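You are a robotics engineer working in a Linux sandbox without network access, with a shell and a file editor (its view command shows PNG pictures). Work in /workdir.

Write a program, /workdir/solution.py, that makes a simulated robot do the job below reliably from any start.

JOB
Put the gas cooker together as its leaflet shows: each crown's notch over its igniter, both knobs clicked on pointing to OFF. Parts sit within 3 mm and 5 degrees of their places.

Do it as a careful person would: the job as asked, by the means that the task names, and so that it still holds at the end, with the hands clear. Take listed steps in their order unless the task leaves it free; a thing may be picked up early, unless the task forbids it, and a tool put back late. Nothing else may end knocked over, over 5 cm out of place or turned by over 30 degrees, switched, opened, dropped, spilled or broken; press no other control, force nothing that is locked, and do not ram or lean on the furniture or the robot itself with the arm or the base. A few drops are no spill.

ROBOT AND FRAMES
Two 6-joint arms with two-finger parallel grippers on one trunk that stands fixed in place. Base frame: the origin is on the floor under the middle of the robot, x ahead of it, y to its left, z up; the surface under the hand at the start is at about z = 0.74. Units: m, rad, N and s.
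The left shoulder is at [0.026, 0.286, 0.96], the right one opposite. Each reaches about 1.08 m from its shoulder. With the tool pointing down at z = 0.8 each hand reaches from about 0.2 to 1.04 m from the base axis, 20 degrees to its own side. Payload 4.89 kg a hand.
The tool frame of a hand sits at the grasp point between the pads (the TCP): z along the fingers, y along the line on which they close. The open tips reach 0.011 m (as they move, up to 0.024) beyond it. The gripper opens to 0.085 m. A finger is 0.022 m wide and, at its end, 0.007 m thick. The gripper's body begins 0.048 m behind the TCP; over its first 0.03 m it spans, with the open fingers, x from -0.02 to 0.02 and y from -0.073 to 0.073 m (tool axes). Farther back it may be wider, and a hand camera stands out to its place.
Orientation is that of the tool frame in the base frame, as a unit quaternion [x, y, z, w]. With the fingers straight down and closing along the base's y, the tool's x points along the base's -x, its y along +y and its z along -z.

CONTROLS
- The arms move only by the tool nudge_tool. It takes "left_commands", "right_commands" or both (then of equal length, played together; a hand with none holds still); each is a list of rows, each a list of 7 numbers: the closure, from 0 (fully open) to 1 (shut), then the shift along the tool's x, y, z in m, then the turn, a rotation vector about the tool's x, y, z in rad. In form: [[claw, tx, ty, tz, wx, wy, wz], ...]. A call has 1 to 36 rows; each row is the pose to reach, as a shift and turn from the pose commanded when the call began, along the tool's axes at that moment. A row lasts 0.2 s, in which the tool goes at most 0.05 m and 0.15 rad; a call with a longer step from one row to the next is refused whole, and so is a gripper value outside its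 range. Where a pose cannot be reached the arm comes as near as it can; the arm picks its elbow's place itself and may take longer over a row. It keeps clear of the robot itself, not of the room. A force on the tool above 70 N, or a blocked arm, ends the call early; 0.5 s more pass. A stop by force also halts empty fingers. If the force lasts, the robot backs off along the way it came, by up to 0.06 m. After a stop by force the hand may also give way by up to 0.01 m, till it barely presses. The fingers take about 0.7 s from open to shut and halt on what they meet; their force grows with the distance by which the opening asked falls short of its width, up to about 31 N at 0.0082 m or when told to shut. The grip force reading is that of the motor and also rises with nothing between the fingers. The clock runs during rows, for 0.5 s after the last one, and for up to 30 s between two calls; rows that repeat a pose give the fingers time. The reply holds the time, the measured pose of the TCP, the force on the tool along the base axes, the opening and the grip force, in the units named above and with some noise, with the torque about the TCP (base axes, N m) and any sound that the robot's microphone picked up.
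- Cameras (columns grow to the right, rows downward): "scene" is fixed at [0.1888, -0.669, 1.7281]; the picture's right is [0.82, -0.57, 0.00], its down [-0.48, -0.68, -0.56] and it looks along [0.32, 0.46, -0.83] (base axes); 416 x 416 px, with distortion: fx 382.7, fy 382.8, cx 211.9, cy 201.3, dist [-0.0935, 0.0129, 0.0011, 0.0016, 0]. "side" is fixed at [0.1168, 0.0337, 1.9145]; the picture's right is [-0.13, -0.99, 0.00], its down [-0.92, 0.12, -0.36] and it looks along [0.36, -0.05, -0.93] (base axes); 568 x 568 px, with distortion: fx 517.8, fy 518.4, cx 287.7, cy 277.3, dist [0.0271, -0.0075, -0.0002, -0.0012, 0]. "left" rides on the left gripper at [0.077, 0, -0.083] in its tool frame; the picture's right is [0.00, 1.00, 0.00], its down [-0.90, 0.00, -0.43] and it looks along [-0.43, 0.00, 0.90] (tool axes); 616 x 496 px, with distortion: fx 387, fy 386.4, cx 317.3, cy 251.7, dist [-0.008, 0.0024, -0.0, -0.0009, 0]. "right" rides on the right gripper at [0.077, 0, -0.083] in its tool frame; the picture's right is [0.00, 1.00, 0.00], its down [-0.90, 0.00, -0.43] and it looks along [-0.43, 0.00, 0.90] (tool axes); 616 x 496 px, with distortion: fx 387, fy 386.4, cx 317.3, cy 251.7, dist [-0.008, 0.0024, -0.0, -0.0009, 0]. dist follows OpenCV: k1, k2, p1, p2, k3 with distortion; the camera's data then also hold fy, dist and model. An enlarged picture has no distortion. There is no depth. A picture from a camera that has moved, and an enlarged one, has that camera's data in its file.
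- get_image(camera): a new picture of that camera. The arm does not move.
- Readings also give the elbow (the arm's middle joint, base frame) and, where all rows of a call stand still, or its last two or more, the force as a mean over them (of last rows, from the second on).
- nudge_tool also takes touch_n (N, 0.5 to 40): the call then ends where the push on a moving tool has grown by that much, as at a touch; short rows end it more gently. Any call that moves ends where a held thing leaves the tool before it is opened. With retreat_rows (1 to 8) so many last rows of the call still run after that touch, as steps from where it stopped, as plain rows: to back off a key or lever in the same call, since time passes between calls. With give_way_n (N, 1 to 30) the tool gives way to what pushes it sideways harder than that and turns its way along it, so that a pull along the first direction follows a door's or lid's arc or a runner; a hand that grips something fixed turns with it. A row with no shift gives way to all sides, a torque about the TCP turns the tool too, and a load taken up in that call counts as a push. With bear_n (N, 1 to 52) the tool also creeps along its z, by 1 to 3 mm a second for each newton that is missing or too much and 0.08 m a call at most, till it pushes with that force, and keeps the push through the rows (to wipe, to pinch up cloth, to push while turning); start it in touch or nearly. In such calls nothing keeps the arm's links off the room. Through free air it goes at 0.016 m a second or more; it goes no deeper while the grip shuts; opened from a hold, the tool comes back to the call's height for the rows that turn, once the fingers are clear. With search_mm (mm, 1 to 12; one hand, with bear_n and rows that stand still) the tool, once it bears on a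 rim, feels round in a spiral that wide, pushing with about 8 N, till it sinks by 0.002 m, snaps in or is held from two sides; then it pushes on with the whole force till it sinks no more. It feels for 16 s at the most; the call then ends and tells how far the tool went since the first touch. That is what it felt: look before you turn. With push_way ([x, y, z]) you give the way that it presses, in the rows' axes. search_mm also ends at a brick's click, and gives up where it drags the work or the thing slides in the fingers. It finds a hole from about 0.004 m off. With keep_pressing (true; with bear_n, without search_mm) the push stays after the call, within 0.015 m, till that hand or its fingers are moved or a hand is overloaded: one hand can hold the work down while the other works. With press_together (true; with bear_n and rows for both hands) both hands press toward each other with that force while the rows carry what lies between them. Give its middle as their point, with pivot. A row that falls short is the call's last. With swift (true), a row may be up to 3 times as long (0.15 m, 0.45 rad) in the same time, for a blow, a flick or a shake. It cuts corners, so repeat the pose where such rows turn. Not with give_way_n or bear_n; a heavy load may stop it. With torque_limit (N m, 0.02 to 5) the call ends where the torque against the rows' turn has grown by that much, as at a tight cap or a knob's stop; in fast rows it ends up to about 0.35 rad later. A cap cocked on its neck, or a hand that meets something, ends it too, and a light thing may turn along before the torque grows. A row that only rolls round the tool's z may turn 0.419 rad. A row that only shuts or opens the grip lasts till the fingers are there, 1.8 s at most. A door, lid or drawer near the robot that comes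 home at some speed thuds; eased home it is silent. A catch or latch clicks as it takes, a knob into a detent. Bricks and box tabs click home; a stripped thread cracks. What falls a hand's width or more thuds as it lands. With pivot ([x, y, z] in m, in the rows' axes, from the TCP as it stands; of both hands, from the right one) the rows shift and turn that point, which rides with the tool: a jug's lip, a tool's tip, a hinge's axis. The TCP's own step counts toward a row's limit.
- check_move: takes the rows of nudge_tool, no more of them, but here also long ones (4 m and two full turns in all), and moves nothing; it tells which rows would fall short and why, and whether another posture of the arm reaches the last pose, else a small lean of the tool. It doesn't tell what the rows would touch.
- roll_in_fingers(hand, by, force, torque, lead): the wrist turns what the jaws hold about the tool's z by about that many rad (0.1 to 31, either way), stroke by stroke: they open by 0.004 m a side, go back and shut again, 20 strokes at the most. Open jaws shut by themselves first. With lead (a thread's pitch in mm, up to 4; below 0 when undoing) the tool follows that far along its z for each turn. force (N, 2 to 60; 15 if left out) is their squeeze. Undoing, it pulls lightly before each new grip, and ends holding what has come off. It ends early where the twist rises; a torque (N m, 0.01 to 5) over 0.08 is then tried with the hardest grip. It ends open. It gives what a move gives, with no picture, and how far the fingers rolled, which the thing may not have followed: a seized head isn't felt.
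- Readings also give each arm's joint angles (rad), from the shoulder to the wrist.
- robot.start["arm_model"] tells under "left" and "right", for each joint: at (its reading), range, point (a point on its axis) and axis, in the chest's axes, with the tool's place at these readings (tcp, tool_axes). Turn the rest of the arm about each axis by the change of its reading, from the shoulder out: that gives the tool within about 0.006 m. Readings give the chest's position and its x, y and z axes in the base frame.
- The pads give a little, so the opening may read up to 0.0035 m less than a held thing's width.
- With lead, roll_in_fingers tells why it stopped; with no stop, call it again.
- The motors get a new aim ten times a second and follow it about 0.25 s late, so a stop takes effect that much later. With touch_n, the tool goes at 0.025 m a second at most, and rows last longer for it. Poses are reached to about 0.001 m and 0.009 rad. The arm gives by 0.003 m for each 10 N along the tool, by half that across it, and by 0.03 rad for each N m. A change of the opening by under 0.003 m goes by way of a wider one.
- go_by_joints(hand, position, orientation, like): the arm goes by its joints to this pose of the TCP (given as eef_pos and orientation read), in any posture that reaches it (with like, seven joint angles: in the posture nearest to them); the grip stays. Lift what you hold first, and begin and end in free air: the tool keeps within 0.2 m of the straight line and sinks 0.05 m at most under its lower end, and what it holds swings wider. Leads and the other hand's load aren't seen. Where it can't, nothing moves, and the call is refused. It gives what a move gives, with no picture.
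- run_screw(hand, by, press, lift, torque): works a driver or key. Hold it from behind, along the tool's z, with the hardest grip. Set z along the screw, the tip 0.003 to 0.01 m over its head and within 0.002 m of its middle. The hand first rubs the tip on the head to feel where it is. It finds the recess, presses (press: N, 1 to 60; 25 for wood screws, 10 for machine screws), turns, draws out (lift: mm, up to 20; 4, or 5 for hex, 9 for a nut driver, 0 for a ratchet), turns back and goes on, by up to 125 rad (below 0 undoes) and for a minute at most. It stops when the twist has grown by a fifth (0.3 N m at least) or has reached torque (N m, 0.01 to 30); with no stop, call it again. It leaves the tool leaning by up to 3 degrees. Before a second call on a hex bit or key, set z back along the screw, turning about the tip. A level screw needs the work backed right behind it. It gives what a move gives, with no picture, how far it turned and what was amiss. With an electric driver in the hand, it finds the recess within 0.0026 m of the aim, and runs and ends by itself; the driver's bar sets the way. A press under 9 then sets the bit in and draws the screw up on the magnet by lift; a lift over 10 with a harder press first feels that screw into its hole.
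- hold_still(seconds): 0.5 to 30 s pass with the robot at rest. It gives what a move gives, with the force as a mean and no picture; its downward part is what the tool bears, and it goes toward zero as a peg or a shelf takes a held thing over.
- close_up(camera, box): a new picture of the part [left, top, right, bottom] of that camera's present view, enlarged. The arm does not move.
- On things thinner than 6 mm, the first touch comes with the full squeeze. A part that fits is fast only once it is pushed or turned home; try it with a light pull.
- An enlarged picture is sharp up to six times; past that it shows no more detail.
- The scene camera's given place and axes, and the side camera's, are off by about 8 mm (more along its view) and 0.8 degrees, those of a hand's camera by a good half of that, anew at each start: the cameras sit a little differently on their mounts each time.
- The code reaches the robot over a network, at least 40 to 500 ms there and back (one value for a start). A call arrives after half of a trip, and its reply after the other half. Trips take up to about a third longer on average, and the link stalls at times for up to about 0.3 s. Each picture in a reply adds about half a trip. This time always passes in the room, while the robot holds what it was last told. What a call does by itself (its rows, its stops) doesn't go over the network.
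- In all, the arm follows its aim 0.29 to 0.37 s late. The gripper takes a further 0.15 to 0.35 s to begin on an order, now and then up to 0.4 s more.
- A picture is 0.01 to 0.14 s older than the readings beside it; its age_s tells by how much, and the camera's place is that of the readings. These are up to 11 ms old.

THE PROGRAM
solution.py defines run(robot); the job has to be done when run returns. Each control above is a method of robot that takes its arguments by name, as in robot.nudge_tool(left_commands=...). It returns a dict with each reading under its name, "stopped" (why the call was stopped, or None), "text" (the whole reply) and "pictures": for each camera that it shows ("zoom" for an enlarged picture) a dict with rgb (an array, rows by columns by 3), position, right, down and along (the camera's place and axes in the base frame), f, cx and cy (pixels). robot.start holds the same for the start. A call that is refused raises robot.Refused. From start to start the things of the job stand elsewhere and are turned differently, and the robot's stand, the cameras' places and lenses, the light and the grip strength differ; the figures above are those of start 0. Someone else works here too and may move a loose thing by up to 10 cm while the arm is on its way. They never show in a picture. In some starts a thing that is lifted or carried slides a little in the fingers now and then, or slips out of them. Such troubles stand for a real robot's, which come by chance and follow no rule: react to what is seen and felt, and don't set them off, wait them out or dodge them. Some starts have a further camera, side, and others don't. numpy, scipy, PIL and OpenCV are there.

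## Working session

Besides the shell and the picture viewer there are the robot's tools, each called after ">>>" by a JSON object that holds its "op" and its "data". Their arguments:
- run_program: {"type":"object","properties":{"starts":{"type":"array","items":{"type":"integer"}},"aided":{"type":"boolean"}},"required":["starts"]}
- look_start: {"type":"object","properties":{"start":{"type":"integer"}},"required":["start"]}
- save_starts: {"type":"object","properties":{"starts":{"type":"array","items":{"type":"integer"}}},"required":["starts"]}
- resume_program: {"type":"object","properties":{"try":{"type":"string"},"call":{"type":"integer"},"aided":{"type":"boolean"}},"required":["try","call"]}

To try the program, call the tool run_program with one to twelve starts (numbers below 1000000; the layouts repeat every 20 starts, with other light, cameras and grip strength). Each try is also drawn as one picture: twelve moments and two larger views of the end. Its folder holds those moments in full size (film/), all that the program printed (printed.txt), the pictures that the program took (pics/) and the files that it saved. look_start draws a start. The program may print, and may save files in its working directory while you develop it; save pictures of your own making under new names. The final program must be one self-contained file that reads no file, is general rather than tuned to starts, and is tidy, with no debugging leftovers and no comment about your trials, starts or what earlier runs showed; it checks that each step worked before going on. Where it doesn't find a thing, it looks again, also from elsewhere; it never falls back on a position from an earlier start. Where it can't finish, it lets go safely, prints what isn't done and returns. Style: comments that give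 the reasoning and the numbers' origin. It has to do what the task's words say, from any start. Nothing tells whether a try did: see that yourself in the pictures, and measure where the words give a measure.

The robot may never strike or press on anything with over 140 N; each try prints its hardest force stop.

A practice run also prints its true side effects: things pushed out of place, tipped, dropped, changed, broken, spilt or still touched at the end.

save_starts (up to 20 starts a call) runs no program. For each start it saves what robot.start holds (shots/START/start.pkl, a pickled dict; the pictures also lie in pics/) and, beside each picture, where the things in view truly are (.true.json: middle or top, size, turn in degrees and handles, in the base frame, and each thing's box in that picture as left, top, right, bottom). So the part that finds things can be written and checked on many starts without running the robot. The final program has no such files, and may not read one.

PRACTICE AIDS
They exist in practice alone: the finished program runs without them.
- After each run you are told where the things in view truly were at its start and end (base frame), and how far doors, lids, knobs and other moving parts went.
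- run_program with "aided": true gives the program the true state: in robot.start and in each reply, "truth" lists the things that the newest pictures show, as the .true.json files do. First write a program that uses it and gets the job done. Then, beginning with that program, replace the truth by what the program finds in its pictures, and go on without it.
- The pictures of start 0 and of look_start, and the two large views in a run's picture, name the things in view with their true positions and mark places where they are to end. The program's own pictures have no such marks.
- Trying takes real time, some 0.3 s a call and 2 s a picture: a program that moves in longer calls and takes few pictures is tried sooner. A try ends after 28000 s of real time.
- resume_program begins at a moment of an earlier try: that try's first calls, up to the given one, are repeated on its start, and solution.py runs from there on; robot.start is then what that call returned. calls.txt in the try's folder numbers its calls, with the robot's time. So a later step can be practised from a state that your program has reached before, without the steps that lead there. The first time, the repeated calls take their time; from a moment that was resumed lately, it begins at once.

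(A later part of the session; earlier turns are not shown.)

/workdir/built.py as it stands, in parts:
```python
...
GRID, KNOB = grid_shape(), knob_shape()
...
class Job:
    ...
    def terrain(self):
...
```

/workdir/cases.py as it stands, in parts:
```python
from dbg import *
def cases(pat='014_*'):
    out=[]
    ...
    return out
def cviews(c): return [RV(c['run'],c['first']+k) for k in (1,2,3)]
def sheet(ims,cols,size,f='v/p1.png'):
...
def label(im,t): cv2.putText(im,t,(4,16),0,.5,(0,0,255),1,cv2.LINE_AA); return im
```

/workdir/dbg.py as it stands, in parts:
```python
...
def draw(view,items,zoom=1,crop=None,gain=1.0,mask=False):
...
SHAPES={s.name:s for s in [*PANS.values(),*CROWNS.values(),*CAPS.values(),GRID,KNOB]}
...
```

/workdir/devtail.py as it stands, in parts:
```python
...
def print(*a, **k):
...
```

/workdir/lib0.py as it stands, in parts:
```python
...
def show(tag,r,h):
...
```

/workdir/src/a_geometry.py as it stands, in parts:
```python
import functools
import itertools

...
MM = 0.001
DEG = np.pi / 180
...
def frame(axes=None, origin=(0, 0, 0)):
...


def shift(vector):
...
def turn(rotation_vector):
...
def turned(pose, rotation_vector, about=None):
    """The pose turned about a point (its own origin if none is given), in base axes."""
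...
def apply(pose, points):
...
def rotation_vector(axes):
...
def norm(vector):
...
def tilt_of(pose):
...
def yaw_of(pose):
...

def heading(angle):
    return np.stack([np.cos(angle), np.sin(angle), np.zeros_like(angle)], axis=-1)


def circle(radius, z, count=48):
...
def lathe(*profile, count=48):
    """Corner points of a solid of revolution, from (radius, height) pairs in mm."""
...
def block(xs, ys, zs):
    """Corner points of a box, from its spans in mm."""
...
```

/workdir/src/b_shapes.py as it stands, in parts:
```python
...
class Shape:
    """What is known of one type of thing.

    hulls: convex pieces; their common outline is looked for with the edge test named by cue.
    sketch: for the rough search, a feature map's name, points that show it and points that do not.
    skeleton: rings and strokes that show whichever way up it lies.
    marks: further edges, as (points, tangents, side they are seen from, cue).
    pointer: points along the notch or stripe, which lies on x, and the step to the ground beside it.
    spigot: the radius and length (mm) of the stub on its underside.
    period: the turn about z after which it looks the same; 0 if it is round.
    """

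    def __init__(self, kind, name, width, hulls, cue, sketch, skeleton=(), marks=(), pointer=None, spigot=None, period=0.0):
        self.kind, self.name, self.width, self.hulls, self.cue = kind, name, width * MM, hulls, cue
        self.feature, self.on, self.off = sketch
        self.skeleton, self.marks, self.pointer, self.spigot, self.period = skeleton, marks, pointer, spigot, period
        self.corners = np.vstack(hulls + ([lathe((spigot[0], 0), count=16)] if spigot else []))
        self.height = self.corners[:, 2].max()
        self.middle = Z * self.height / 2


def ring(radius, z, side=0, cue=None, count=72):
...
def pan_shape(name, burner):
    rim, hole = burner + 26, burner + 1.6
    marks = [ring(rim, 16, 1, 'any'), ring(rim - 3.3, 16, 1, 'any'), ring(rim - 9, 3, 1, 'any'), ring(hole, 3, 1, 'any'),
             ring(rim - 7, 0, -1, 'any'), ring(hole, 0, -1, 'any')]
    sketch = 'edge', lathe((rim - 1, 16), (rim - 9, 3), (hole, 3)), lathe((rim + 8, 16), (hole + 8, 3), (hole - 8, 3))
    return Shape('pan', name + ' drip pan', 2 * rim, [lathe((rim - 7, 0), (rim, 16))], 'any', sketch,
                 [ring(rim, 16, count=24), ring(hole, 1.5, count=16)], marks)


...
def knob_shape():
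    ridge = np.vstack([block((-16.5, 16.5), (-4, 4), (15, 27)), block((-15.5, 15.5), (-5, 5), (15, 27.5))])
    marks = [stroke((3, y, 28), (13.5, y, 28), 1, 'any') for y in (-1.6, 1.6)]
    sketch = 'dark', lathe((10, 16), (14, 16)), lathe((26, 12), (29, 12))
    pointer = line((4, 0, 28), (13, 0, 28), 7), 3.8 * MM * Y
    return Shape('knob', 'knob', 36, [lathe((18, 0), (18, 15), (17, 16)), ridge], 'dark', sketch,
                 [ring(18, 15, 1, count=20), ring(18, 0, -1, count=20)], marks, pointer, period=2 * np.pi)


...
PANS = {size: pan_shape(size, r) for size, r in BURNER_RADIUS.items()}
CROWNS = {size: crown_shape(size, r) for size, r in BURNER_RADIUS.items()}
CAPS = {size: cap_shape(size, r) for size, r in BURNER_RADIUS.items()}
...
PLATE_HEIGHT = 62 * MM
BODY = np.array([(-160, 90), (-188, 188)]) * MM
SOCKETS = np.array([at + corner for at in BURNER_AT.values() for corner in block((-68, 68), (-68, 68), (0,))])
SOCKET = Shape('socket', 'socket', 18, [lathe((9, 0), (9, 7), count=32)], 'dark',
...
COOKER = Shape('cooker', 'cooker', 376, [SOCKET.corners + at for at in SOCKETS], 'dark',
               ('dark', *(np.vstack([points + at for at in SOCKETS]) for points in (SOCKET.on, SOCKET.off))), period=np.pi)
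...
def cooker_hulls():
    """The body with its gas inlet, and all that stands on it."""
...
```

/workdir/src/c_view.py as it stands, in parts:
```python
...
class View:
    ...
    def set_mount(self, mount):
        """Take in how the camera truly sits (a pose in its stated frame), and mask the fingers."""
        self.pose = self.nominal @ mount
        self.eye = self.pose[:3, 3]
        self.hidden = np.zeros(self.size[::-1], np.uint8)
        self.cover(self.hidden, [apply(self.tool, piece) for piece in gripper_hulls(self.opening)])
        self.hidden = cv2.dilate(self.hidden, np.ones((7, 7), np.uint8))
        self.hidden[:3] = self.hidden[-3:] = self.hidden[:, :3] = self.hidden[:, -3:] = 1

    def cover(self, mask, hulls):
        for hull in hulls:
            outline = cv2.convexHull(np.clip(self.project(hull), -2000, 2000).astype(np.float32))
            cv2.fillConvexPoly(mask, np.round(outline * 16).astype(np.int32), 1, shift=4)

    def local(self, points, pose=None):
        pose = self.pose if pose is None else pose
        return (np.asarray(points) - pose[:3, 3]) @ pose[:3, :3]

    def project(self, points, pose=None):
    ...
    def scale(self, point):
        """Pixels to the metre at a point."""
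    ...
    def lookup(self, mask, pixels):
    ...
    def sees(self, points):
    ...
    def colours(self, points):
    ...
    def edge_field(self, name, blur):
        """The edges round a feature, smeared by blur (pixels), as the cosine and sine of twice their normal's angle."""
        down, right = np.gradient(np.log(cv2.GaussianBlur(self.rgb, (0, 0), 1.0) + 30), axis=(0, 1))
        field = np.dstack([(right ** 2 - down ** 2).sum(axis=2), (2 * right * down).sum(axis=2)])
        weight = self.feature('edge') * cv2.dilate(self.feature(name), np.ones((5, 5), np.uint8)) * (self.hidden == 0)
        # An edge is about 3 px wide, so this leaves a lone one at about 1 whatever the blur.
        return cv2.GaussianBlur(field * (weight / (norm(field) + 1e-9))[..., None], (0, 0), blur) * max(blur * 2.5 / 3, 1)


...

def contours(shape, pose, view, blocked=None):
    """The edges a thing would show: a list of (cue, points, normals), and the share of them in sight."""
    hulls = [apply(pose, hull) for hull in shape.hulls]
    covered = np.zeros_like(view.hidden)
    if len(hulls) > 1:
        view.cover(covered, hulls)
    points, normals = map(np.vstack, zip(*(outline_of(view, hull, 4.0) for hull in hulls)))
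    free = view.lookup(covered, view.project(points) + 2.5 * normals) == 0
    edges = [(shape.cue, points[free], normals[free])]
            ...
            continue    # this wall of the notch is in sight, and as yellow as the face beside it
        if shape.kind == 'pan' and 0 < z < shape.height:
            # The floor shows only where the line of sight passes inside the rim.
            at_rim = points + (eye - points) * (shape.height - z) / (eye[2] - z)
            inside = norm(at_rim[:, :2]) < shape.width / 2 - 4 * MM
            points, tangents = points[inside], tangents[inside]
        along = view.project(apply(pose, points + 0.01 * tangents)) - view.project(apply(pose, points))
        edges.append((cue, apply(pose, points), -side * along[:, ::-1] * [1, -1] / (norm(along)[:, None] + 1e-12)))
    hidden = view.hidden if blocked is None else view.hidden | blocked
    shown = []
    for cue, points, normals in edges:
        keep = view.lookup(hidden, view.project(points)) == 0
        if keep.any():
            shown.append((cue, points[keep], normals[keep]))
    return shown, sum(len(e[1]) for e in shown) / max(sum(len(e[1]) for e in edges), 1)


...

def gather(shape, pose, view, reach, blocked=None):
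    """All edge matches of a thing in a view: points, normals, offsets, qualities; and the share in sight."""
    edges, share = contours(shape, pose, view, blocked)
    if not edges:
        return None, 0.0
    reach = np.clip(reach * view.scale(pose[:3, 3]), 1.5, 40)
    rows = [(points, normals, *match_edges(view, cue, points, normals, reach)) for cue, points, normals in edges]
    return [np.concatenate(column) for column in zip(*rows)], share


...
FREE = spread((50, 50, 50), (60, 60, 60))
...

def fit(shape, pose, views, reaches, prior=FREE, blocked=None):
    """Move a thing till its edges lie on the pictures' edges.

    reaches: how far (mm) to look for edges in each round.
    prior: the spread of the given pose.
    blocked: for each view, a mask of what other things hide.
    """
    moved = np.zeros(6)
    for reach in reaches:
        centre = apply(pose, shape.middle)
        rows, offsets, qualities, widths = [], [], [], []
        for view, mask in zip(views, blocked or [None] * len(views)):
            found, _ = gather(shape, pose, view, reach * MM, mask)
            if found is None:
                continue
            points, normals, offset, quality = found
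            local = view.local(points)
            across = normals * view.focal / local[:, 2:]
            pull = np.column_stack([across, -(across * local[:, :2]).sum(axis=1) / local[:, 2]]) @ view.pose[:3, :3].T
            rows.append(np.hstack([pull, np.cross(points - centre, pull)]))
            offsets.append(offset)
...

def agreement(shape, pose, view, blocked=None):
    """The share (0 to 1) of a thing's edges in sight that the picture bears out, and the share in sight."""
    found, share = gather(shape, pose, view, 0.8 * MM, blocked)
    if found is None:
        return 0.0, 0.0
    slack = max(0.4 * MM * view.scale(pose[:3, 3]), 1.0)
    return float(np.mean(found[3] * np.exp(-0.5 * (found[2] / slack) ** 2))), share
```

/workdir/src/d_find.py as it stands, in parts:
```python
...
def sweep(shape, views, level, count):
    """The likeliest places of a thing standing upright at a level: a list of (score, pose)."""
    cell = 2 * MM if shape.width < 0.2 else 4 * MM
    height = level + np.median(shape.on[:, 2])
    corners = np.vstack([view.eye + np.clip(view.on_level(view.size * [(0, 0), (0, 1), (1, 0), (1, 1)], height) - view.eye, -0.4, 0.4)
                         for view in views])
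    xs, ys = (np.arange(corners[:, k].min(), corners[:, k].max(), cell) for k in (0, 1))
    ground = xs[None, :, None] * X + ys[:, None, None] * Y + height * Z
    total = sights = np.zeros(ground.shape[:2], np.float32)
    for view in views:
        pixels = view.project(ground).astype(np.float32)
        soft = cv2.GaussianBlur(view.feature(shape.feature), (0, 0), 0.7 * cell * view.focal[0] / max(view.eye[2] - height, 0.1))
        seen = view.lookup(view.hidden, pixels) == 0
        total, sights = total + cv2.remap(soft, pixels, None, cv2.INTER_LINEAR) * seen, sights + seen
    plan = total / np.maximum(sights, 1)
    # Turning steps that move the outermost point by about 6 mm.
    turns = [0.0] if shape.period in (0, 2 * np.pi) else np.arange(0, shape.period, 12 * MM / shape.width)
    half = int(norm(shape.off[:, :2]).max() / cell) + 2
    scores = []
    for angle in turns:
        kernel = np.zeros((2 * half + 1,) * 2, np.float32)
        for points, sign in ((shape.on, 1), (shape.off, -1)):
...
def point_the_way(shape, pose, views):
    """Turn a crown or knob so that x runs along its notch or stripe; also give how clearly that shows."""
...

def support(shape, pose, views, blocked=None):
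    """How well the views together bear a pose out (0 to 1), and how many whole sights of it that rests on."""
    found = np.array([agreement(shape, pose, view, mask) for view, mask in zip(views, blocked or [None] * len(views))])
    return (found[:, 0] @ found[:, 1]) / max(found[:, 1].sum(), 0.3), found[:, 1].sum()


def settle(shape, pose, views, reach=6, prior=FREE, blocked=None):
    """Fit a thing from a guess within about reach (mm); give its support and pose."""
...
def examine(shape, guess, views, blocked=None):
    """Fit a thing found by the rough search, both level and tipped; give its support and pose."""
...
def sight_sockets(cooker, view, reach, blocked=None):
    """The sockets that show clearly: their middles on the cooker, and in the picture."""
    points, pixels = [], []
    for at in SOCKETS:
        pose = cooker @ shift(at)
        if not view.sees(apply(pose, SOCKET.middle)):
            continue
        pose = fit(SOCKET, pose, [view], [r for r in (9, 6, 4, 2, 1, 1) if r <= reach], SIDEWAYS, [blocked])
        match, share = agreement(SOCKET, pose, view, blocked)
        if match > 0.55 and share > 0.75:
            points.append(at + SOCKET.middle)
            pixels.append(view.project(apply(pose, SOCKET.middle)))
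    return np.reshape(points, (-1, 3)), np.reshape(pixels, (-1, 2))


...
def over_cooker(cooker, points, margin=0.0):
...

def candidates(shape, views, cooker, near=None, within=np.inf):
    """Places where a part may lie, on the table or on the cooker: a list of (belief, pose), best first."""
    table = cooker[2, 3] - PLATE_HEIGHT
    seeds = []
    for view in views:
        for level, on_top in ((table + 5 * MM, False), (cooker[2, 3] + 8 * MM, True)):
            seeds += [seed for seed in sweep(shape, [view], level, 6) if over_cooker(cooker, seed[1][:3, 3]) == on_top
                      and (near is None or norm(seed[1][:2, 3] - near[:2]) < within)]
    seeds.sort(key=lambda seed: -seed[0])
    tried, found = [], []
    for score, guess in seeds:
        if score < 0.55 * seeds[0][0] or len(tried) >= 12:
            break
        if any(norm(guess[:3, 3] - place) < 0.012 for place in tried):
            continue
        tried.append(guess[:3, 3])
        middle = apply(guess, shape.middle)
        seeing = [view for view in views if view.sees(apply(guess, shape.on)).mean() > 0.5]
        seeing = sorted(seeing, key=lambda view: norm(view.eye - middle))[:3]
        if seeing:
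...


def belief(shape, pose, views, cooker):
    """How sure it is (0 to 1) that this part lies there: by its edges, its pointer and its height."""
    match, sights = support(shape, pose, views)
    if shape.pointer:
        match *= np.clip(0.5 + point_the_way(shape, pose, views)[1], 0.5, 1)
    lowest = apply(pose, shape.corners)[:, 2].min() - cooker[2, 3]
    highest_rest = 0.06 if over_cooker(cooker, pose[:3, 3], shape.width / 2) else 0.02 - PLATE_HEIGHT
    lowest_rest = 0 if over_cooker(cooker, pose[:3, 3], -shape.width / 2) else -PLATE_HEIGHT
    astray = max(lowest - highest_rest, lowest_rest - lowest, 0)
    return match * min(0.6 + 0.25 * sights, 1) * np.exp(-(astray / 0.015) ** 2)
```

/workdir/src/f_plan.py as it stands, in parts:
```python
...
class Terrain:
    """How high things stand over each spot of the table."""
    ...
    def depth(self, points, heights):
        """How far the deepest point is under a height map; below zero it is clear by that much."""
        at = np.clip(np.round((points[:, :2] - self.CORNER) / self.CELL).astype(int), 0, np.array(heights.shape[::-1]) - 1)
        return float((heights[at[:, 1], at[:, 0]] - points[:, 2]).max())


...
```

```bash
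cd /workdir && cp -r src src_v1 && python3 - <<'E'
import re
p='src/a_geometry.py'; s=open(p).read()
s=s.replace("import functools\n","import copy\nimport functools\n")
s=s.replace('''def heading(angle):''','''def gap(pose, other):
    """The distance and the angle between two poses."""
    return norm(pose[:3, 3] - other[:3, 3]), norm(rotation_vector(pose[:3, :3].T @ other[:3, :3]))


def heading(angle):''')
open(p,'w').write(s)

p='src/b_shapes.py'; s=open(p).read()
s=s.replace('''    period: the turn about z after which it looks the same; 0 if it is round.
    """

    def __init__(self, kind, name, width, hulls, cue, sketch, skeleton=(), marks=(), pointer=None, spigot=None, period=0.0):
''','''    period: the turn about z after which it looks the same; 0 if it is round.
    solids: the pieces that a finger can hit, if it is hollow.
    """

    def __init__(self, kind, name, width, hulls, cue, sketch, skeleton=(), marks=(), pointer=None, spigot=None,
                 period=0.0, solids=None):
''')
s=s.replace('''        self.corners = np.vstack(''','''        self.solids = solids or hulls
        self.corners = np.vstack(''')
s=s.replace('''    return Shape('pan', name + ' drip pan', 2 * rim, [lathe((rim - 7, 0), (rim, 16))], 'any', sketch,
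                 [ring(rim, 16, count=24), ring(hole, 1.5, count=16)], marks)''','''    wall = lathe((rim - 5, 16), (rim, 16), count=24).reshape(2, 24, 3)
    solids = [lathe((rim, 3))] + [np.vstack(wall[:, [k - 1, k]]) for k in range(24)]
    return Shape('pan', name + ' drip pan', 2 * rim, [lathe((rim - 7, 0), (rim, 16))], 'any', sketch,
                 [ring(rim, 16, count=24), ring(hole, 1.5, count=16)], marks, solids=solids)''')
s=s.replace('''SOCKETS = np.array(''','''PLATE = block(*BODY / MM, (0,))
SOCKETS = np.array(''')
open(p,'w').write(s)

p='src/c_view.py'; s=open(p).read()
s=s.replace('''        self.hidden[:3] = self.hidden[-3:] = self.hidden[:, :3] = self.hidden[:, -3:] = 1
''','''        self.hidden[:3] = self.hidden[-3:] = self.hidden[:, :3] = self.hidden[:, -3:] = 1
        self.blocked = self.hidden

    def without(self, hulls):
        """The same picture, in which no edge or feature counts where these things show."""
        mask = np.zeros_like(self.hidden)
        self.cover(mask, hulls)
        view = copy.copy(self)
        view.blocked = self.hidden | cv2.dilate(mask, np.ones((5, 5), np.uint8))
        return view
''')
s=s.replace("np.ones((5, 5), np.uint8)) * (self.hidden == 0)","np.ones((5, 5), np.uint8)) * (self.blocked == 0)")
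s=s.replace("def contours(shape, pose, view, blocked=None):","def contours(shape, pose, view):")
s=s.replace("    hidden = view.hidden if blocked is None else view.hidden | blocked\n","")
s=s.replace("keep = view.lookup(hidden, view.project(points)) == 0","keep = view.lookup(view.blocked, view.project(points)) == 0")
s=s.replace("def gather(shape, pose, view, reach, blocked=None):","def gather(shape, pose, view, reach):").replace("contours(shape, pose, view, blocked)","contours(shape, pose, view)")
s=s.replace("prior=FREE, blocked=None):","prior=FREE):").replace("    blocked: for each view, a mask of what other things hide.\n","")
s=s.replace("for view, mask in zip(views, blocked or [None] * len(views)):","for view in views:").replace("reach * MM, mask)","reach * MM)")
s=s.replace("def agreement(shape, pose, view, blocked=None):","def agreement(shape, pose, view):").replace("0.8 * MM, blocked)","0.8 * MM)")
open(p,'w').write(s)

p='src/d_find.py'; s=open(p).read()
s=s.replace("seen = view.lookup(view.hidden, pixels) == 0\n        total, sights = total + cv2.remap(soft","seen = view.lookup(view.blocked, pixels) == 0\n        total, sights = total + cv2.remap(soft")
s=s.replace("views, blocked=None):","views):").replace("prior=FREE, blocked=None):","prior=FREE):").replace("reach, blocked=None):","reach):")
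s=s.replace("[agreement(shape, pose, view, mask) for view, mask in zip(views, blocked or [None] * len(views))]","[agreement(shape, pose, view) for view in views]")
s=s.replace(", [blocked])",")").replace(", blocked)",")")
s=s[:s.index("def candidates(")]
s+='''def belief(shape, pose, views, cooker):
    """How sure it is (0 to 1) that this part lies there: by its edges, its pointer and its height."""
    match, sights = support(shape, pose, views)
    if shape.kind == 'knob' and pose[2, 2] < 0.4:
        match *= 0.9    # its stripe is turned away, and can vouch for nothing
    elif shape.pointer:
        match *= np.clip(0.5 + point_the_way(shape, pose, views)[1], 0.5, 1)
    lowest = apply(pose, shape.corners)[:, 2].min() - cooker[2, 3]
    highest_rest = 0.06 if over_cooker(cooker, pose[:3, 3], shape.width / 2) else 0.02 - PLATE_HEIGHT
    lowest_rest = 0 if over_cooker(cooker, pose[:3, 3], -shape.width / 2) else -PLATE_HEIGHT
    astray = max(lowest - highest_rest, lowest_rest - lowest, 0)
    return match * min(0.5 + 0.4 * sights, 1) * np.exp(-(astray / 0.015) ** 2)


def candidates(shape, views, cooker, near=None, within=np.inf):
    """Places where a part may lie, on the table or on the cooker: a list of (belief, pose), best first.

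    A tipped part fits an upright model badly, so a clear mark in the rough search also counts for a little.
    """
    seeds = []
    for view in views:
        for level, on_top in ((5 * MM - PLATE_HEIGHT, False), (8 * MM, True)):
            seeds += [(score, pose) for score, pose in sweep(shape, [view], cooker[2, 3] + level, 6)
                      if over_cooker(cooker, pose[:3, 3], 0.02 if on_top else 0) == on_top
                      and (near is None or norm(pose[:2, 3] - near[:2]) < within)]
    seeds.sort(key=lambda seed: -seed[0])
    tried, found = [], []
    for score, guess in seeds:
        if score < max(0.5 * seeds[0][0], 0.08) or len(tried) >= 12:
            break
        if any(norm(guess[:3, 3] - place) < 0.012 for place in tried):
            continue
        tried.append(guess[:3, 3])
        seeing = [view for view in views if view.sees(apply(guess, shape.on)).mean() > 0.5]
        seeing = sorted(seeing, key=lambda view: norm(view.eye - guess[:3, 3]))[:3]
        if seeing:
            pose = examine(shape, guess, seeing)[1]
            found.append(max((belief(shape, pose, seeing, cooker), pose), (0.2 + 0.2 * score, guess), key=lambda option: option[0]))
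    found.sort(key=lambda candidate: -candidate[0])
    return [(sure, pose) for k, (sure, pose) in enumerate(found)
            if all(norm(pose[:2, 3] - better[:2, 3]) > shape.width / 3 for _, better in found[:k])]


def skeleton_fit(shape, axes, middles, views, fields):
    """For many poses at once: how well a part's skeleton runs along the edges in the views' edge fields."""
    points, tangents = (np.vstack([mark[k] for mark in shape.skeleton]).astype(np.float32) for k in (0, 1))
    sides = np.concatenate([np.full(len(mark[0]), mark[2]) for mark in shape.skeleton])
    total = weight = 0
    for view, field in zip(views, fields):
        local_axes = (view.pose[:3, :3].T @ axes).astype(np.float32)
        origins = view.local(middles).astype(np.float32)
        at = local_axes @ (points - shape.middle).astype(np.float32).T + origins[..., None]
        along = local_axes @ tangents.T
        flat = at[:, :2] / np.maximum(at[:, 2:], 0.02)
        dx, dy = (along[:, :2] - flat * along[:, 2:]).transpose(1, 0, 2)
        found = cv2.remap(field, *(flat[:, k] * np.float32(view.focal[k]) + np.float32(view.centre[k]) for k in (0, 1)),
                          cv2.INTER_NEAREST)
        match = (found[..., 0] * (dy * dy - dx * dx) - found[..., 1] * 2 * dx * dy) / (dx * dx + dy * dy + 1e-12)
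        # A drum's edge is on the outline where just one of the two faces that meet there is in sight.
        eyes = shape.middle - np.einsum('nij,ni->nj', local_axes, origins)
        end_shows = sides * (eyes[:, 2:] - points[:, 2]) > 0
        wall_shows = eyes[:, :2] @ points[:, :2].T > (points[:, :2] ** 2).sum(axis=1)
        shows = (sides == 0) | (end_shows != wall_shows)
        total, weight = total + (np.clip(match, 0, 1) * shows).sum(axis=1), weight + shows.sum(axis=1)
    return total / np.maximum(weight, 1)


def tumble(shape, point, views, terrain, count=30000, keep=120, brood=24):
    """The likeliest poses of a part that lies anyhow near a point.

    Many poses are strewn there, resting about on the terrain; the best are then
    jiggled, less and less, while the edges they are matched with get sharper.
    """
    dice = np.random.default_rng(0)
    tilts = np.where(dice.random(count) < 0.6, dice.uniform(0, 45 * DEG, count), np.arccos(dice.uniform(-1, 1, count)))
    tilts = np.where(dice.random(count) < 0.2, np.pi - tilts, tilts)
    spins = dice.uniform(0, 2 * np.pi, (2, count))
    axes = Rotation.from_euler('zxz', np.column_stack([spins[0], tilts, spins[1]])).as_matrix()
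    middles = point + dice.normal(0, max(0.015, shape.width / 4.5), (count, 3))
    feet = np.einsum('nij,pj->npi', axes, np.vstack([mark[0] for mark in shape.skeleton]) - shape.middle) + middles[:, None]
    middles[:, 2] += terrain.depth(feet, terrain.tight) + dice.uniform(-10 * MM, 20 * MM, count)
    for share in (1, 0.7, 0.5, 0.35):
        blur = share * np.clip(shape.width / 20, 4 * MM, 7 * MM)
        fields = [view.edge_field(shape.feature, blur * view.scale(point)) for view in views]
        if len(axes) > keep:
            best = np.argsort(-skeleton_fit(shape, axes, middles, views, fields))[:keep]
            axes, middles = axes[best], middles[best]
        for _ in range(2):
            sizes = np.linspace(0, blur, brood)[:, None, None]
            jolts = (sizes * dice.normal(0, 2.4 / shape.width, (brood, keep, 3))).reshape(-1, 3)
            axes = Rotation.from_rotvec(jolts).as_matrix() @ np.tile(axes, (brood, 1, 1))
            middles = (middles + sizes * dice.normal(0, (0.8, 0.8, 2), (brood, keep, 3))).reshape(-1, 3)
            scores = skeleton_fit(shape, axes, middles, views, fields).reshape(brood, keep)
            best = scores.argmax(axis=0) * keep + np.arange(keep)
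            axes, middles = axes[best], middles[best]
    distinct = []
    for k in np.argsort(-scores.max(axis=0)):
        if all(norm(middles[k] - middles[j]) > 0.01 or abs(axes[k, :, 2] @ axes[j, :, 2]) < np.cos(15 * DEG) for j in distinct):
            distinct.append(k)
    return [frame(axes[k], middles[k]) @ shift(-shape.middle) for k in distinct[:5]]


def flipped(shape, pose):
    """The pose in which a part shows nearly the same outline, but lies the other way up."""
    return pose @ turned(np.eye(4), X * np.pi, Z * np.median(np.vstack([mark[0] for mark in shape.skeleton])[:, 2]))


def spigot_shows(shape, pose, views):
    """Whether a cap or crown that is taken to lie face down has the ring of shade at its spigot's wall."""
    radius, length = shape.spigot
    depths = []
    for view in views:
        end, face, *wall = (np.log(8 + view.colours(apply(pose, circle((radius + out) * MM, share * length * MM, 36))).mean(axis=-1))
                            for out, share in ((-2, 0), (4.5, 1), (0.3, 0.4), (0.3, 0.7), (1, 1)))
        depths.append(np.clip(np.minimum(end, face) - np.min(wall, axis=0), 0, 0.4).mean())
    # The wall is darker than the faces beside it by a tenth or more; a plain face varies by a fiftieth.
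    return np.mean(depths) > 0.06


def make_out(shape, guess, views, cooker, terrain):
    """Fit a part near a rough guess, whichever way up it lies: (belief, pose)."""
    middle = apply(guess, shape.middle)
    pose = examine(shape, shift(middle - shape.middle) @ turn(Z * yaw_of(guess)), views)[1]
    sure = belief(shape, pose, views, cooker)
    if sure < 0.65:
        # The skeleton leaves open which way up it is, and how a knob's ridge runs.
        spins = np.arange(4 if shape.kind == 'knob' else 1) * np.pi / 4
        poses = [settle(shape, way @ turn(Z * spin), views, 4)[1] for rough in tumble(shape, middle, views, terrain)
                 for way in (rough, flipped(shape, rough)) for spin in spins]
        # Among so many, one may beat the plain account by chance, hence the handicap.
        sure, pose = max([(sure, pose)] + [(belief(shape, other, views, cooker) - 0.04, other) for other in poses],
                         key=lambda option: option[0])
    if shape.spigot and abs(pose[2, 2]) > 0.5:
        face_down = pose[2, 2] < 0
        if spigot_shows(shape, pose if face_down else flipped(shape, pose), views) != face_down:
            pose = settle(shape, flipped(shape, pose), views, 4)[1]
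    return sure, pose
'''
open(p,'w').write(s)
p='src/f_plan.py'; s=open(p).read()
s=s.replace('''        at = np.clip(np.round((points[:, :2] - self.CORNER) / self.CELL).astype(int), 0, np.array(heights.shape[::-1]) - 1)
        return float((heights[at[:, 1], at[:, 0]] - points[:, 2]).max())''','''        at = np.clip(np.round((points[..., :2] - self.CORNER) / self.CELL).astype(int), 0, np.array(heights.shape[::-1]) - 1)
        return (heights[at[..., 1], at[..., 0]] - points[..., 2]).max(axis=-1)''')
open(p,'w').write(s)
E
grep -n blocked src/*.py
cat > t14.py <<'E'
from cases import *
def things(c):
    ck=c['cooker']; return [(SHAPES[n],ck@p) for n,p in c['fitted']]+[(COOKER,ck)]
def terr(c):
    ck=c['cooker']; return Terrain(ck[2,3]-PLATE_HEIGHT,[apply(ck,h) for h in cooker_hulls()]+[apply(p,h) for s,p in things(c) for h in s.solids])
def masked(c,v,low=False):
    return v.without([apply(p,h) for s,p in things(c) if s.cue==c['shape'].cue for h in s.hulls]+([apply(c['cooker'],PLATE)] if low else []))
if __name__=='__main__':
  rng=np.random.default_rng(1); ims=[]
  for k,c in enumerate(cases()):
    if k==16 or (len(sys.argv)>1 and str(k) not in sys.argv[1:]): continue
    s=c['shape']; vs=[masked(c,v) for v in cviews(c)[:2]]; t0=time.time()
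    cs=candidates(s,vs[:1],c['cooker'],c['c']+[*rng.normal(0,.02,2),0],0.15)
    d=[norm((apply(p,s.middle)-c['c'])[:2]) for _,p in cs]
    out=f"{k} {s.name} {c['truth']['tilt']} cands "+' '.join('%.2f/%.0f'%(b,e*1000) for (b,_),e in zip(cs[:4],d))
    if cs:
        j=int(np.argmin(d[:4])); t1=time.time()
        m,p=make_out(s,cs[j][1],vs,c['cooker'],terr(c)); e=norm(apply(p,s.middle)-c['c'])*1000
        out+=' | %.2f err %.1f tilt %.0f t %.1f %.1f %s'%(m,e,tilt_of(p)/DEG,t1-t0,time.time()-t1,'BAD' if e>3.5 or abs(tilt_of(p)/DEG-c['truth']['tilt'])>7 else '')
        ims.append(label(draw(vs[1],[(s,p)],gain=1.6,crop=(c['c'],max(s.width*.75,.035),200)),f"{k} {c['truth']['tilt']} {m:.2f}"))
    print(out,flush=True)
  sheet(ims,7,200)
E
python3 t14.py
```

```text
src/c_view.py:52:        self.blocked = self.hidden
src/c_view.py:59:        view.blocked = self.hidden | cv2.dilate(mask, np.ones((5, 5), np.uint8))
src/c_view.py:124:        weight = self.feature('edge') * cv2.dilate(self.feature(name), np.ones((5, 5), np.uint8)) * (self.blocked == 0)
src/c_view.py:169:        keep = view.lookup(view.blocked, view.project(points)) == 0
src/d_find.py:19:        seen = view.lookup(view.blocked, pixels) == 0
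0 large crown 180 cands 0.78/0 | 0.83 err 0.2 tilt 180 t 0.1 0.2 
1 small crown 35 cands 0.79/1 | 0.67 err 0.9 tilt 31 t 0.2 0.1 
2 small cap 24 cands 0.59/2 0.28/75 0.28/46 | 0.74 err 3.0 tilt 24 t 0.2 0.1 
3 grid 28 cands 0.32/7 0.26/82 0.24/67 0.23/128 | 0.77 err 0.8 tilt 28 t 1.0 3.2 
4 knob 25 cands 0.61/1 0.33/92 0.32/46 | 0.69 err 0.4 tilt 24 t 0.4 0.2 
5 knob 0 cands 0.77/1 | 0.84 err 2.7 tilt 0 t 0.1 0.1 
6 large cap 90 cands 0.42/83 0.33/7 | 0.77 err 0.6 tilt 87 t 0.3 1.4 
7 small cap 25 cands 0.52/3 0.37/104 0.32/112 | 0.69 err 0.9 tilt 24 t 0.3 0.2 
8 grid 23 cands 0.28/9 0.25/64 0.25/74 0.24/132 | 0.72 err 0.2 tilt 24 t 0.6 2.7 
9 grid 18 cands 0.32/2 0.26/60 0.24/64 0.24/65 | 0.78 err 0.3 tilt 18 t 0.9 2.4 
10 knob 163 cands 0.34/5 0.31/126 0.31/69 0.31/88 | 0.67 err 0.7 tilt 161 t 0.4 2.4 
11 large cap 19 cands 0.56/2 0.31/146 | 0.72 err 0.7 tilt 18 t 0.5 0.1 
12 small cap 46 cands 0.54/3 0.31/19 | 0.58 err 0.4 tilt 46 t 0.3 1.8 
13 grid 180 cands 0.46/1 0.27/70 0.26/63 0.26/65 | 0.76 err 0.4 tilt 180 t 0.9 2.4 
14 grid 180 cands 0.49/0 0.26/59 0.26/64 0.25/78 | 0.78 err 1.2 tilt 180 t 0.7 2.6 
15 knob 138 cands 0.38/9 0.31/114 | 0.37 err 6.6 tilt 161 t 0.3 2.4 BAD
17 large crown 0 cands 0.72/1 | 0.79 err 0.7 tilt 0 t 0.1 0.1 
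18 large cap 0 cands 0.64/0 0.30/98 | 0.75 err 0.7 tilt 0 t 0.1 0.1 
19 grid 141 cands 0.28/18 0.26/59 0.25/152 0.24/56 | 0.78 err 0.8 tilt 141 t 0.6 2.6 
20 grid 30 cands 0.30/8 0.25/152 0.24/85 0.24/57 | 0.78 err 0.8 tilt 30 t 1.2 2.9 
21 knob 0 cands 0.83/1 0.34/125 0.34/90 0.34/101 | 0.87 err 1.2 tilt 0 t 0.6 0.1 
22 knob 0 cands 0.76/1 0.74/70 0.37/144 | 0.82 err 0.8 tilt 0 t 0.2 0.1 
23 large cap 180 cands 0.68/1 0.32/109 | 0.72 err 0.7 tilt 178 t 0.2 0.1 
24 grid 180 cands 0.36/1 0.24/80 0.24/79 | 0.74 err 1.4 tilt 180 t 0.6 2.7 
25 grid 23 cands 0.30/6 0.27/59 0.26/76 0.25/70 | 0.74 err 1.0 tilt 23 t 0.8 2.6 
26 knob 0 cands 0.48/3 0.33/102 0.33/122 0.33/59 | 0.66 err 0.5 tilt 0 t 0.5 0.1 
27 small drip pan 15 cands 0.45/3 0.23/81 | 0.69 err 1.1 tilt 7 t 0.2 0.1 BAD
28 large cap 180 cands 0.87/0 | 0.85 err 0.8 tilt 178 t 0.1 0.1 
29 small cap 8 cands 0.69/1 | 0.67 err 1.4 tilt 0 t 0.2 0.1 BAD
30 grid 33 cands 0.25/76 0.25/56 0.25/77 0.24/17 | 0.70 err 0.7 tilt 33 t 1.1 2.5 
31 knob 90 cands 0.37/3 0.31/127 0.29/110 | 0.78 err 0.7 tilt 90 t 0.3 2.4 
32 knob 138 cands 0.37/101 0.36/110 0.35/2 0.30/22 | 0.41 err 0.9 tilt 140 t 0.4 2.6 
```

View /workdir/v/p1.png

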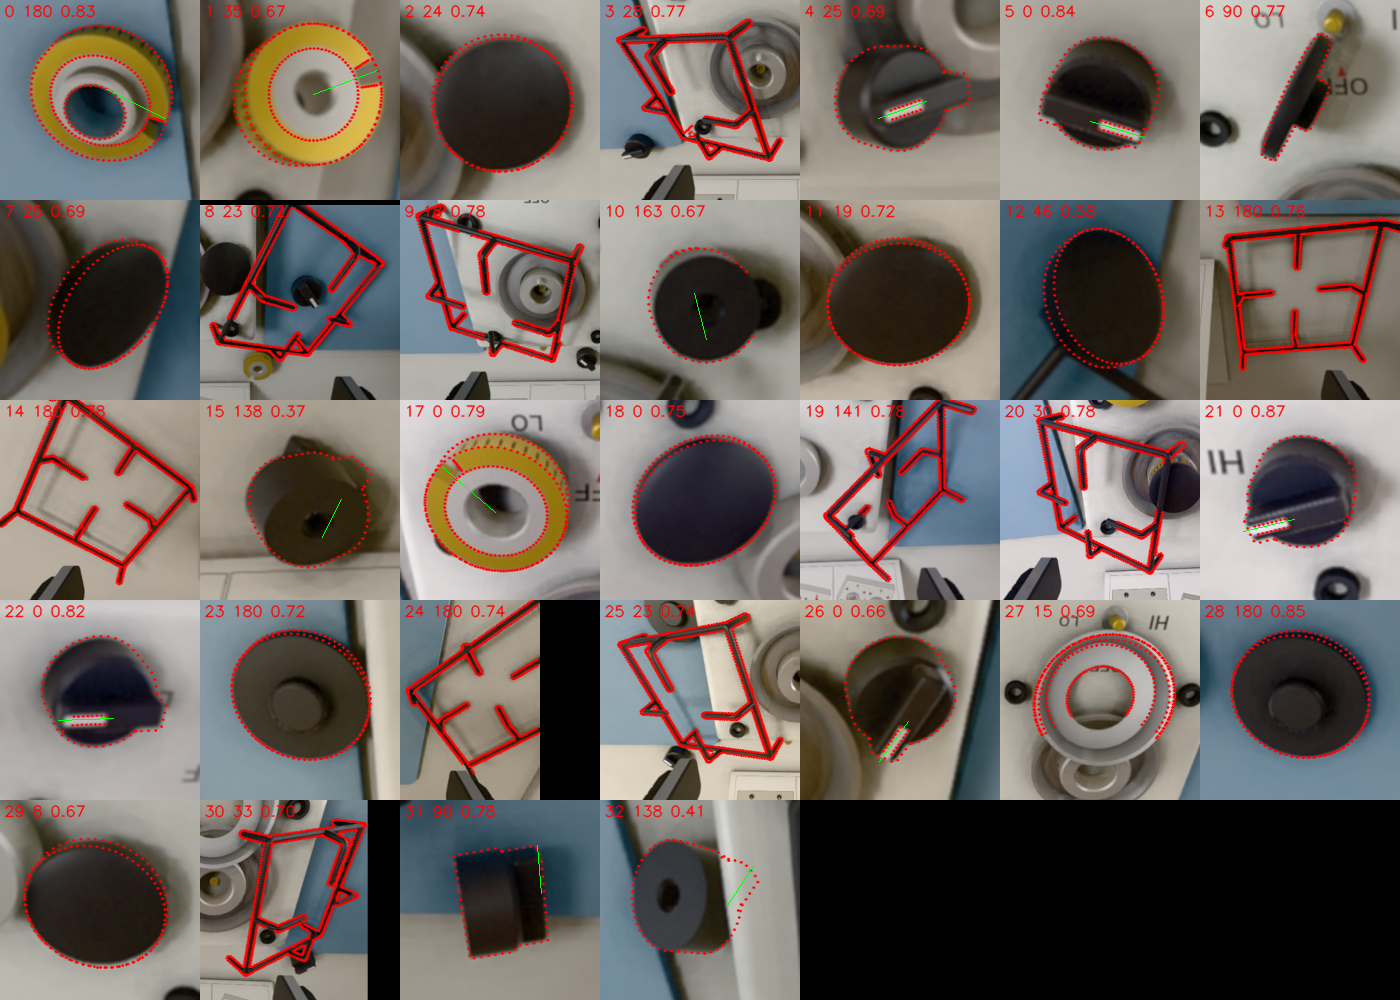

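```bash
cd /workdir && cat > t15.py <<'E'
from t14 import *
import built
C=cases()
def trial(tag,nv=2):
    out=[]
    for k in (4,10,15,31,32):
        c=C[k]; s=c['shape']; low=not over_cooker(c['cooker'],c['c'])
        vs=[masked(c,v,low) for v in cviews(c)[:nv]]
        r=[]
        for seed in range(3):
            rng=np.random.default_rng(seed)
            m,p=make_out(s,shift(c['c']+[*rng.normal(0,.006,2),0]-s.middle),vs,c['cooker'],terr(c)); e=norm(apply(p,s.middle)-c['c'])*1000
            r.append('%.2f/%.0f/%.0f'%(m,e,tilt_of(p)/DEG-c['truth']['tilt']))
        out.append(f'{k}: '+' '.join(r))
    print(tag,' | '.join(out),flush=True)
trial('base'); trial('base3',3)
KNOB.marks=KNOB.marks+[ring(5,0,-1,'any',18)]
trial('hole')
KNOB.skeleton=KNOB.skeleton+[ring(5,0,0,count=8)]
trial('hole+skel')
E
python3 t15.py
```

```text
base 4: 0.69/0/-1 0.69/0/-1 0.69/0/-1 | 10: 0.68/1/-3 0.70/1/-2 0.58/4/-4 | 15: 0.37/7/21 0.54/1/3 0.54/1/3 | 31: 0.78/1/-0 0.78/1/-0 0.76/1/-0 | 32: 0.49/1/-1 0.50/1/-1 0.48/1/-0
base3 4: 0.68/1/-1 0.67/1/-1 0.68/1/-1 | 10: 0.67/1/-1 0.68/1/-1 0.68/1/-1 | 15: 0.34/5/-5 0.35/5/-6 0.35/5/-2 | 31: 0.72/1/0 0.69/1/0 0.71/1/-0 | 32: 0.40/1/-0 0.41/1/-1 0.42/1/-1
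hole 4: 0.69/0/-1 0.69/0/-1 0.69/0/-1 | 10: 0.53/0/-0 0.54/0/0 0.55/1/-2 | 15: 0.31/7/14 0.51/1/2 0.51/1/2 | 31: 0.78/1/-0 0.78/1/-0 0.76/1/-0 | 32: 0.49/1/3 0.51/2/3 0.47/1/3
hole+skel 4: 0.69/0/-1 0.69/0/-1 0.69/0/-1 | 10: 0.51/1/-1 0.55/1/-1 0.55/0/-0 | 15: 0.51/1/2 0.51/1/2 0.51/1/2 | 31: 0.68/1/-2 0.78/1/-0 0.29/6/35 | 32: 0.50/2/3 0.49/1/3 0.46/2/3
```

```bash
cd /workdir && cat > t15.py <<'E'
from t14 import *
C=cases(); ims=[]
for k in (15,32):
    c=C[k]; s=c['shape']; low=not over_cooker(c['cooker'],c['c'])
    vs=[masked(c,v,low) for v in cviews(c)]
    m,p=make_out(s,shift(c['c']+[.002,.005,0]-s.middle),vs[:2],c['cooker'],terr(c))
    for v in vs:
        ims.append(label(draw(v,[(s,p)],gain=1.8,crop=(c['c'],.033,380)),'%.2f %.2f'%agreement(s,p,v)))
sheet(ims,3,380)
E
python3 t15.py
```

```text
(no output)
```

View /workdir/v/p1.png

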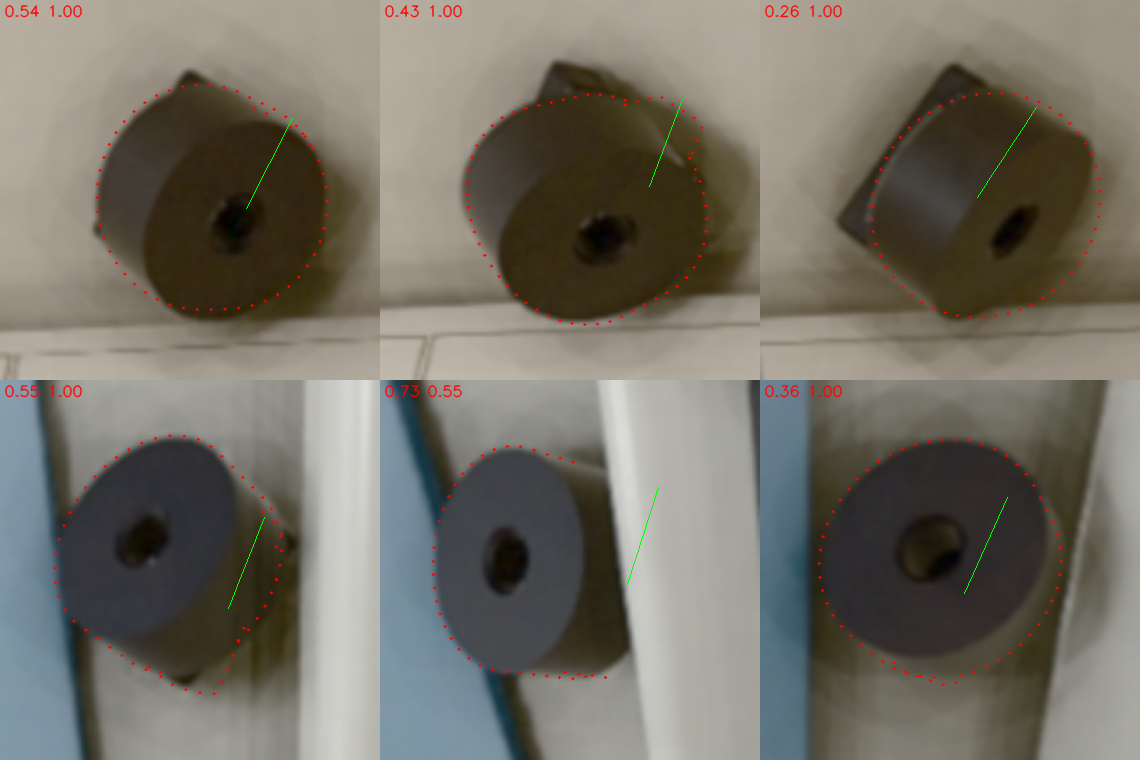

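```bash
cd /workdir && sed -i 's/for k in distinct\[:5\]/for k in distinct[:8]/' src/d_find.py && cat > t15.py <<'E'
from t14 import *
import built
C=cases()
def trial(tag,pick=(0,1)):
    out=[]
    for k in (10,15,31,32):
        c=C[k]; s=c['shape']; low=not over_cooker(c['cooker'],c['c'])
        vs=[masked(c,cviews(c)[j],low) for j in pick]
        r=[]
        for seed in range(3):
            rng=np.random.default_rng(seed)
            m,p=make_out(s,shift(c['c']+[*rng.normal(0,.006,2),0]-s.middle),vs,c['cooker'],terr(c)); e=norm(apply(p,s.middle)-c['c'])*1000
            r.append('%.2f/%.0f/%.0f'%(m,e,tilt_of(p)/DEG-c['truth']['tilt']))
        out.append(f'{k}: '+' '.join(r))
    print(tag,' | '.join(out),flush=True)
trial('base'); trial('base02',(0,2))
m0=KNOB.marks
KNOB.marks=m0+[ring(4.2,0,-1,'any',12),ring(18,0,-1,'any',36)]
trial('hole+rim'); trial('hole+rim02',(0,2))
KNOB.marks=m0+[ring(18,0,-1,'any',36)]
trial('rim'); trial('rim02',(0,2))
E
python3 t15.py
```

```text
base 10: 0.68/1/-3 0.70/1/-2 0.70/1/-2 | 15: 0.53/1/3 0.54/1/3 0.54/1/3 | 31: 0.78/1/-0 0.78/1/-0 0.76/1/-0 | 32: 0.49/1/-1 0.50/1/-1 0.48/1/-0
base02 10: 0.72/1/-1 0.71/1/-0 0.72/1/-1 | 15: 0.59/1/3 0.59/1/3 0.59/1/3 | 31: 0.76/1/-0 0.76/1/-0 0.76/1/-0 | 32: 0.37/1/-1 0.37/1/-1 0.37/1/-2
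hole+rim 10: 0.65/0/-0 0.65/0/0 0.65/0/-0 | 15: 0.49/1/1 0.49/1/1 0.49/1/0 | 31: 0.78/1/-0 0.78/1/-0 0.76/1/-0 | 32: 0.52/1/-1 0.52/1/-1 0.50/1/-0
hole+rim02 10: 0.69/1/-0 0.69/1/-0 0.69/1/-0 | 15: 0.54/1/1 0.54/1/1 0.54/1/1 | 31: 0.76/1/-0 0.76/1/-0 0.76/1/-0 | 32: 0.45/1/0 0.43/1/0 0.45/1/0
rim 10: 0.72/0/0 0.71/0/0 0.72/0/1 | 15: 0.51/1/1 0.51/1/1 0.51/1/1 | 31: 0.78/1/-0 0.78/1/-0 0.76/1/-0 | 32: 0.56/1/-1 0.56/1/-1 0.55/1/-0
rim02 10: 0.72/1/-0 0.73/1/-0 0.72/1/-0 | 15: 0.57/1/1 0.57/1/1 0.55/1/2 | 31: 0.76/1/-0 0.76/1/-0 0.76/1/-0 | 32: 0.47/1/0 0.46/1/-0 0.46/1/0
```

```bash
cd /workdir && python3 - <<'E'
p='src/b_shapes.py'; s=open(p).read()
s=s.replace("for y in (-1.6, 1.6)]\n","for y in (-1.6, 1.6)] + [ring(18, 0, -1, 'any', 36)]\n")
open(p,'w').write(s)
E
cat > t15.py <<'E'
from t14 import *
C=cases(); half=int(sys.argv[1])
for k,c in enumerate(C):
    if k==16 or k%2!=half: continue
    s=c['shape']; vs=[masked(c,v) for v in cviews(c)[:2]]
    out=f'{k} {s.name}:'
    cs=[p for b,p in candidates(s,vs[:1],c['cooker'],c['c'],0.17) if norm((apply(p,s.middle)-c['c'])[:2])>0.06+s.width/4][:1]
    for p in cs:
        m,q=make_out(s,p,vs,c['cooker'],terr(c)); out+=' junk %.2f@%.0f'%(m,norm(apply(q,s.middle)-c['c'])*1000)
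    others={'knob':[CAPS['small']],'small cap':[KNOB,CAPS['large']],'large cap':[CAPS['small'],KNOB],'large crown':[CROWNS['small']],'small crown':[CROWNS['large']],'small drip pan':[PANS['large']]}.get(s.name,[])
    for o in others:
        m,q=make_out(o,shift(c['c']-o.middle),vs,c['cooker'],terr(c)); out+=f' as {o.name} {m:.2f}'
    print(out,flush=True)
E
export OMP_NUM_THREADS=1; (python3 t15.py 0 > /tmp/a0 &  sleep 2; python3 t15.py 1 > /tmp/a1; wait); sort -n /tmp/a0 /tmp/a1
```

```text
0 large crown: as small crown 0.36
1 small crown: as large crown 0.30
2 small cap: junk 0.32@111 as knob 0.31 as large cap 0.31
3 grid: junk 0.14@135
4 knob: junk 0.23@143 as small cap 0.34
5 knob: as small cap 0.28
6 large cap: junk 0.32@98 as small cap 0.56 as knob 0.41
7 small cap: junk 0.46@121 as knob 0.22 as large cap 0.36
8 grid: junk 0.22@133
9 grid: junk 0.20@67
10 knob: junk 0.22@135 as small cap 0.50
11 large cap: junk 0.30@187 as small cap 0.39 as knob 0.24
12 small cap: as knob 0.31 as large cap 0.39
13 grid: junk 0.26@135
14 grid:
15 knob: junk 0.27@122 as small cap 0.37
17 large crown: as small crown 0.30
18 large cap: junk 0.28@167 as small cap 0.41 as knob 0.24
19 grid: junk 0.15@63
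20 grid: junk 0.12@151
21 knob: junk 0.24@132 as small cap 0.27
22 knob: junk 0.83@70 as small cap 0.23
23 large cap: junk 0.35@144 as small cap 0.43 as knob 0.26
24 grid:
25 grid:
26 knob: junk 0.35@160 as small cap 0.40
27 small drip pan: as large drip pan 0.45
28 large cap: as small cap 0.45 as knob 0.29
29 small cap: as knob 0.27 as large cap 0.35
30 grid: junk 0.15@59
31 knob: junk 0.24@137 as small cap 0.32
32 knob: junk 0.31@108 as small cap 0.38
```

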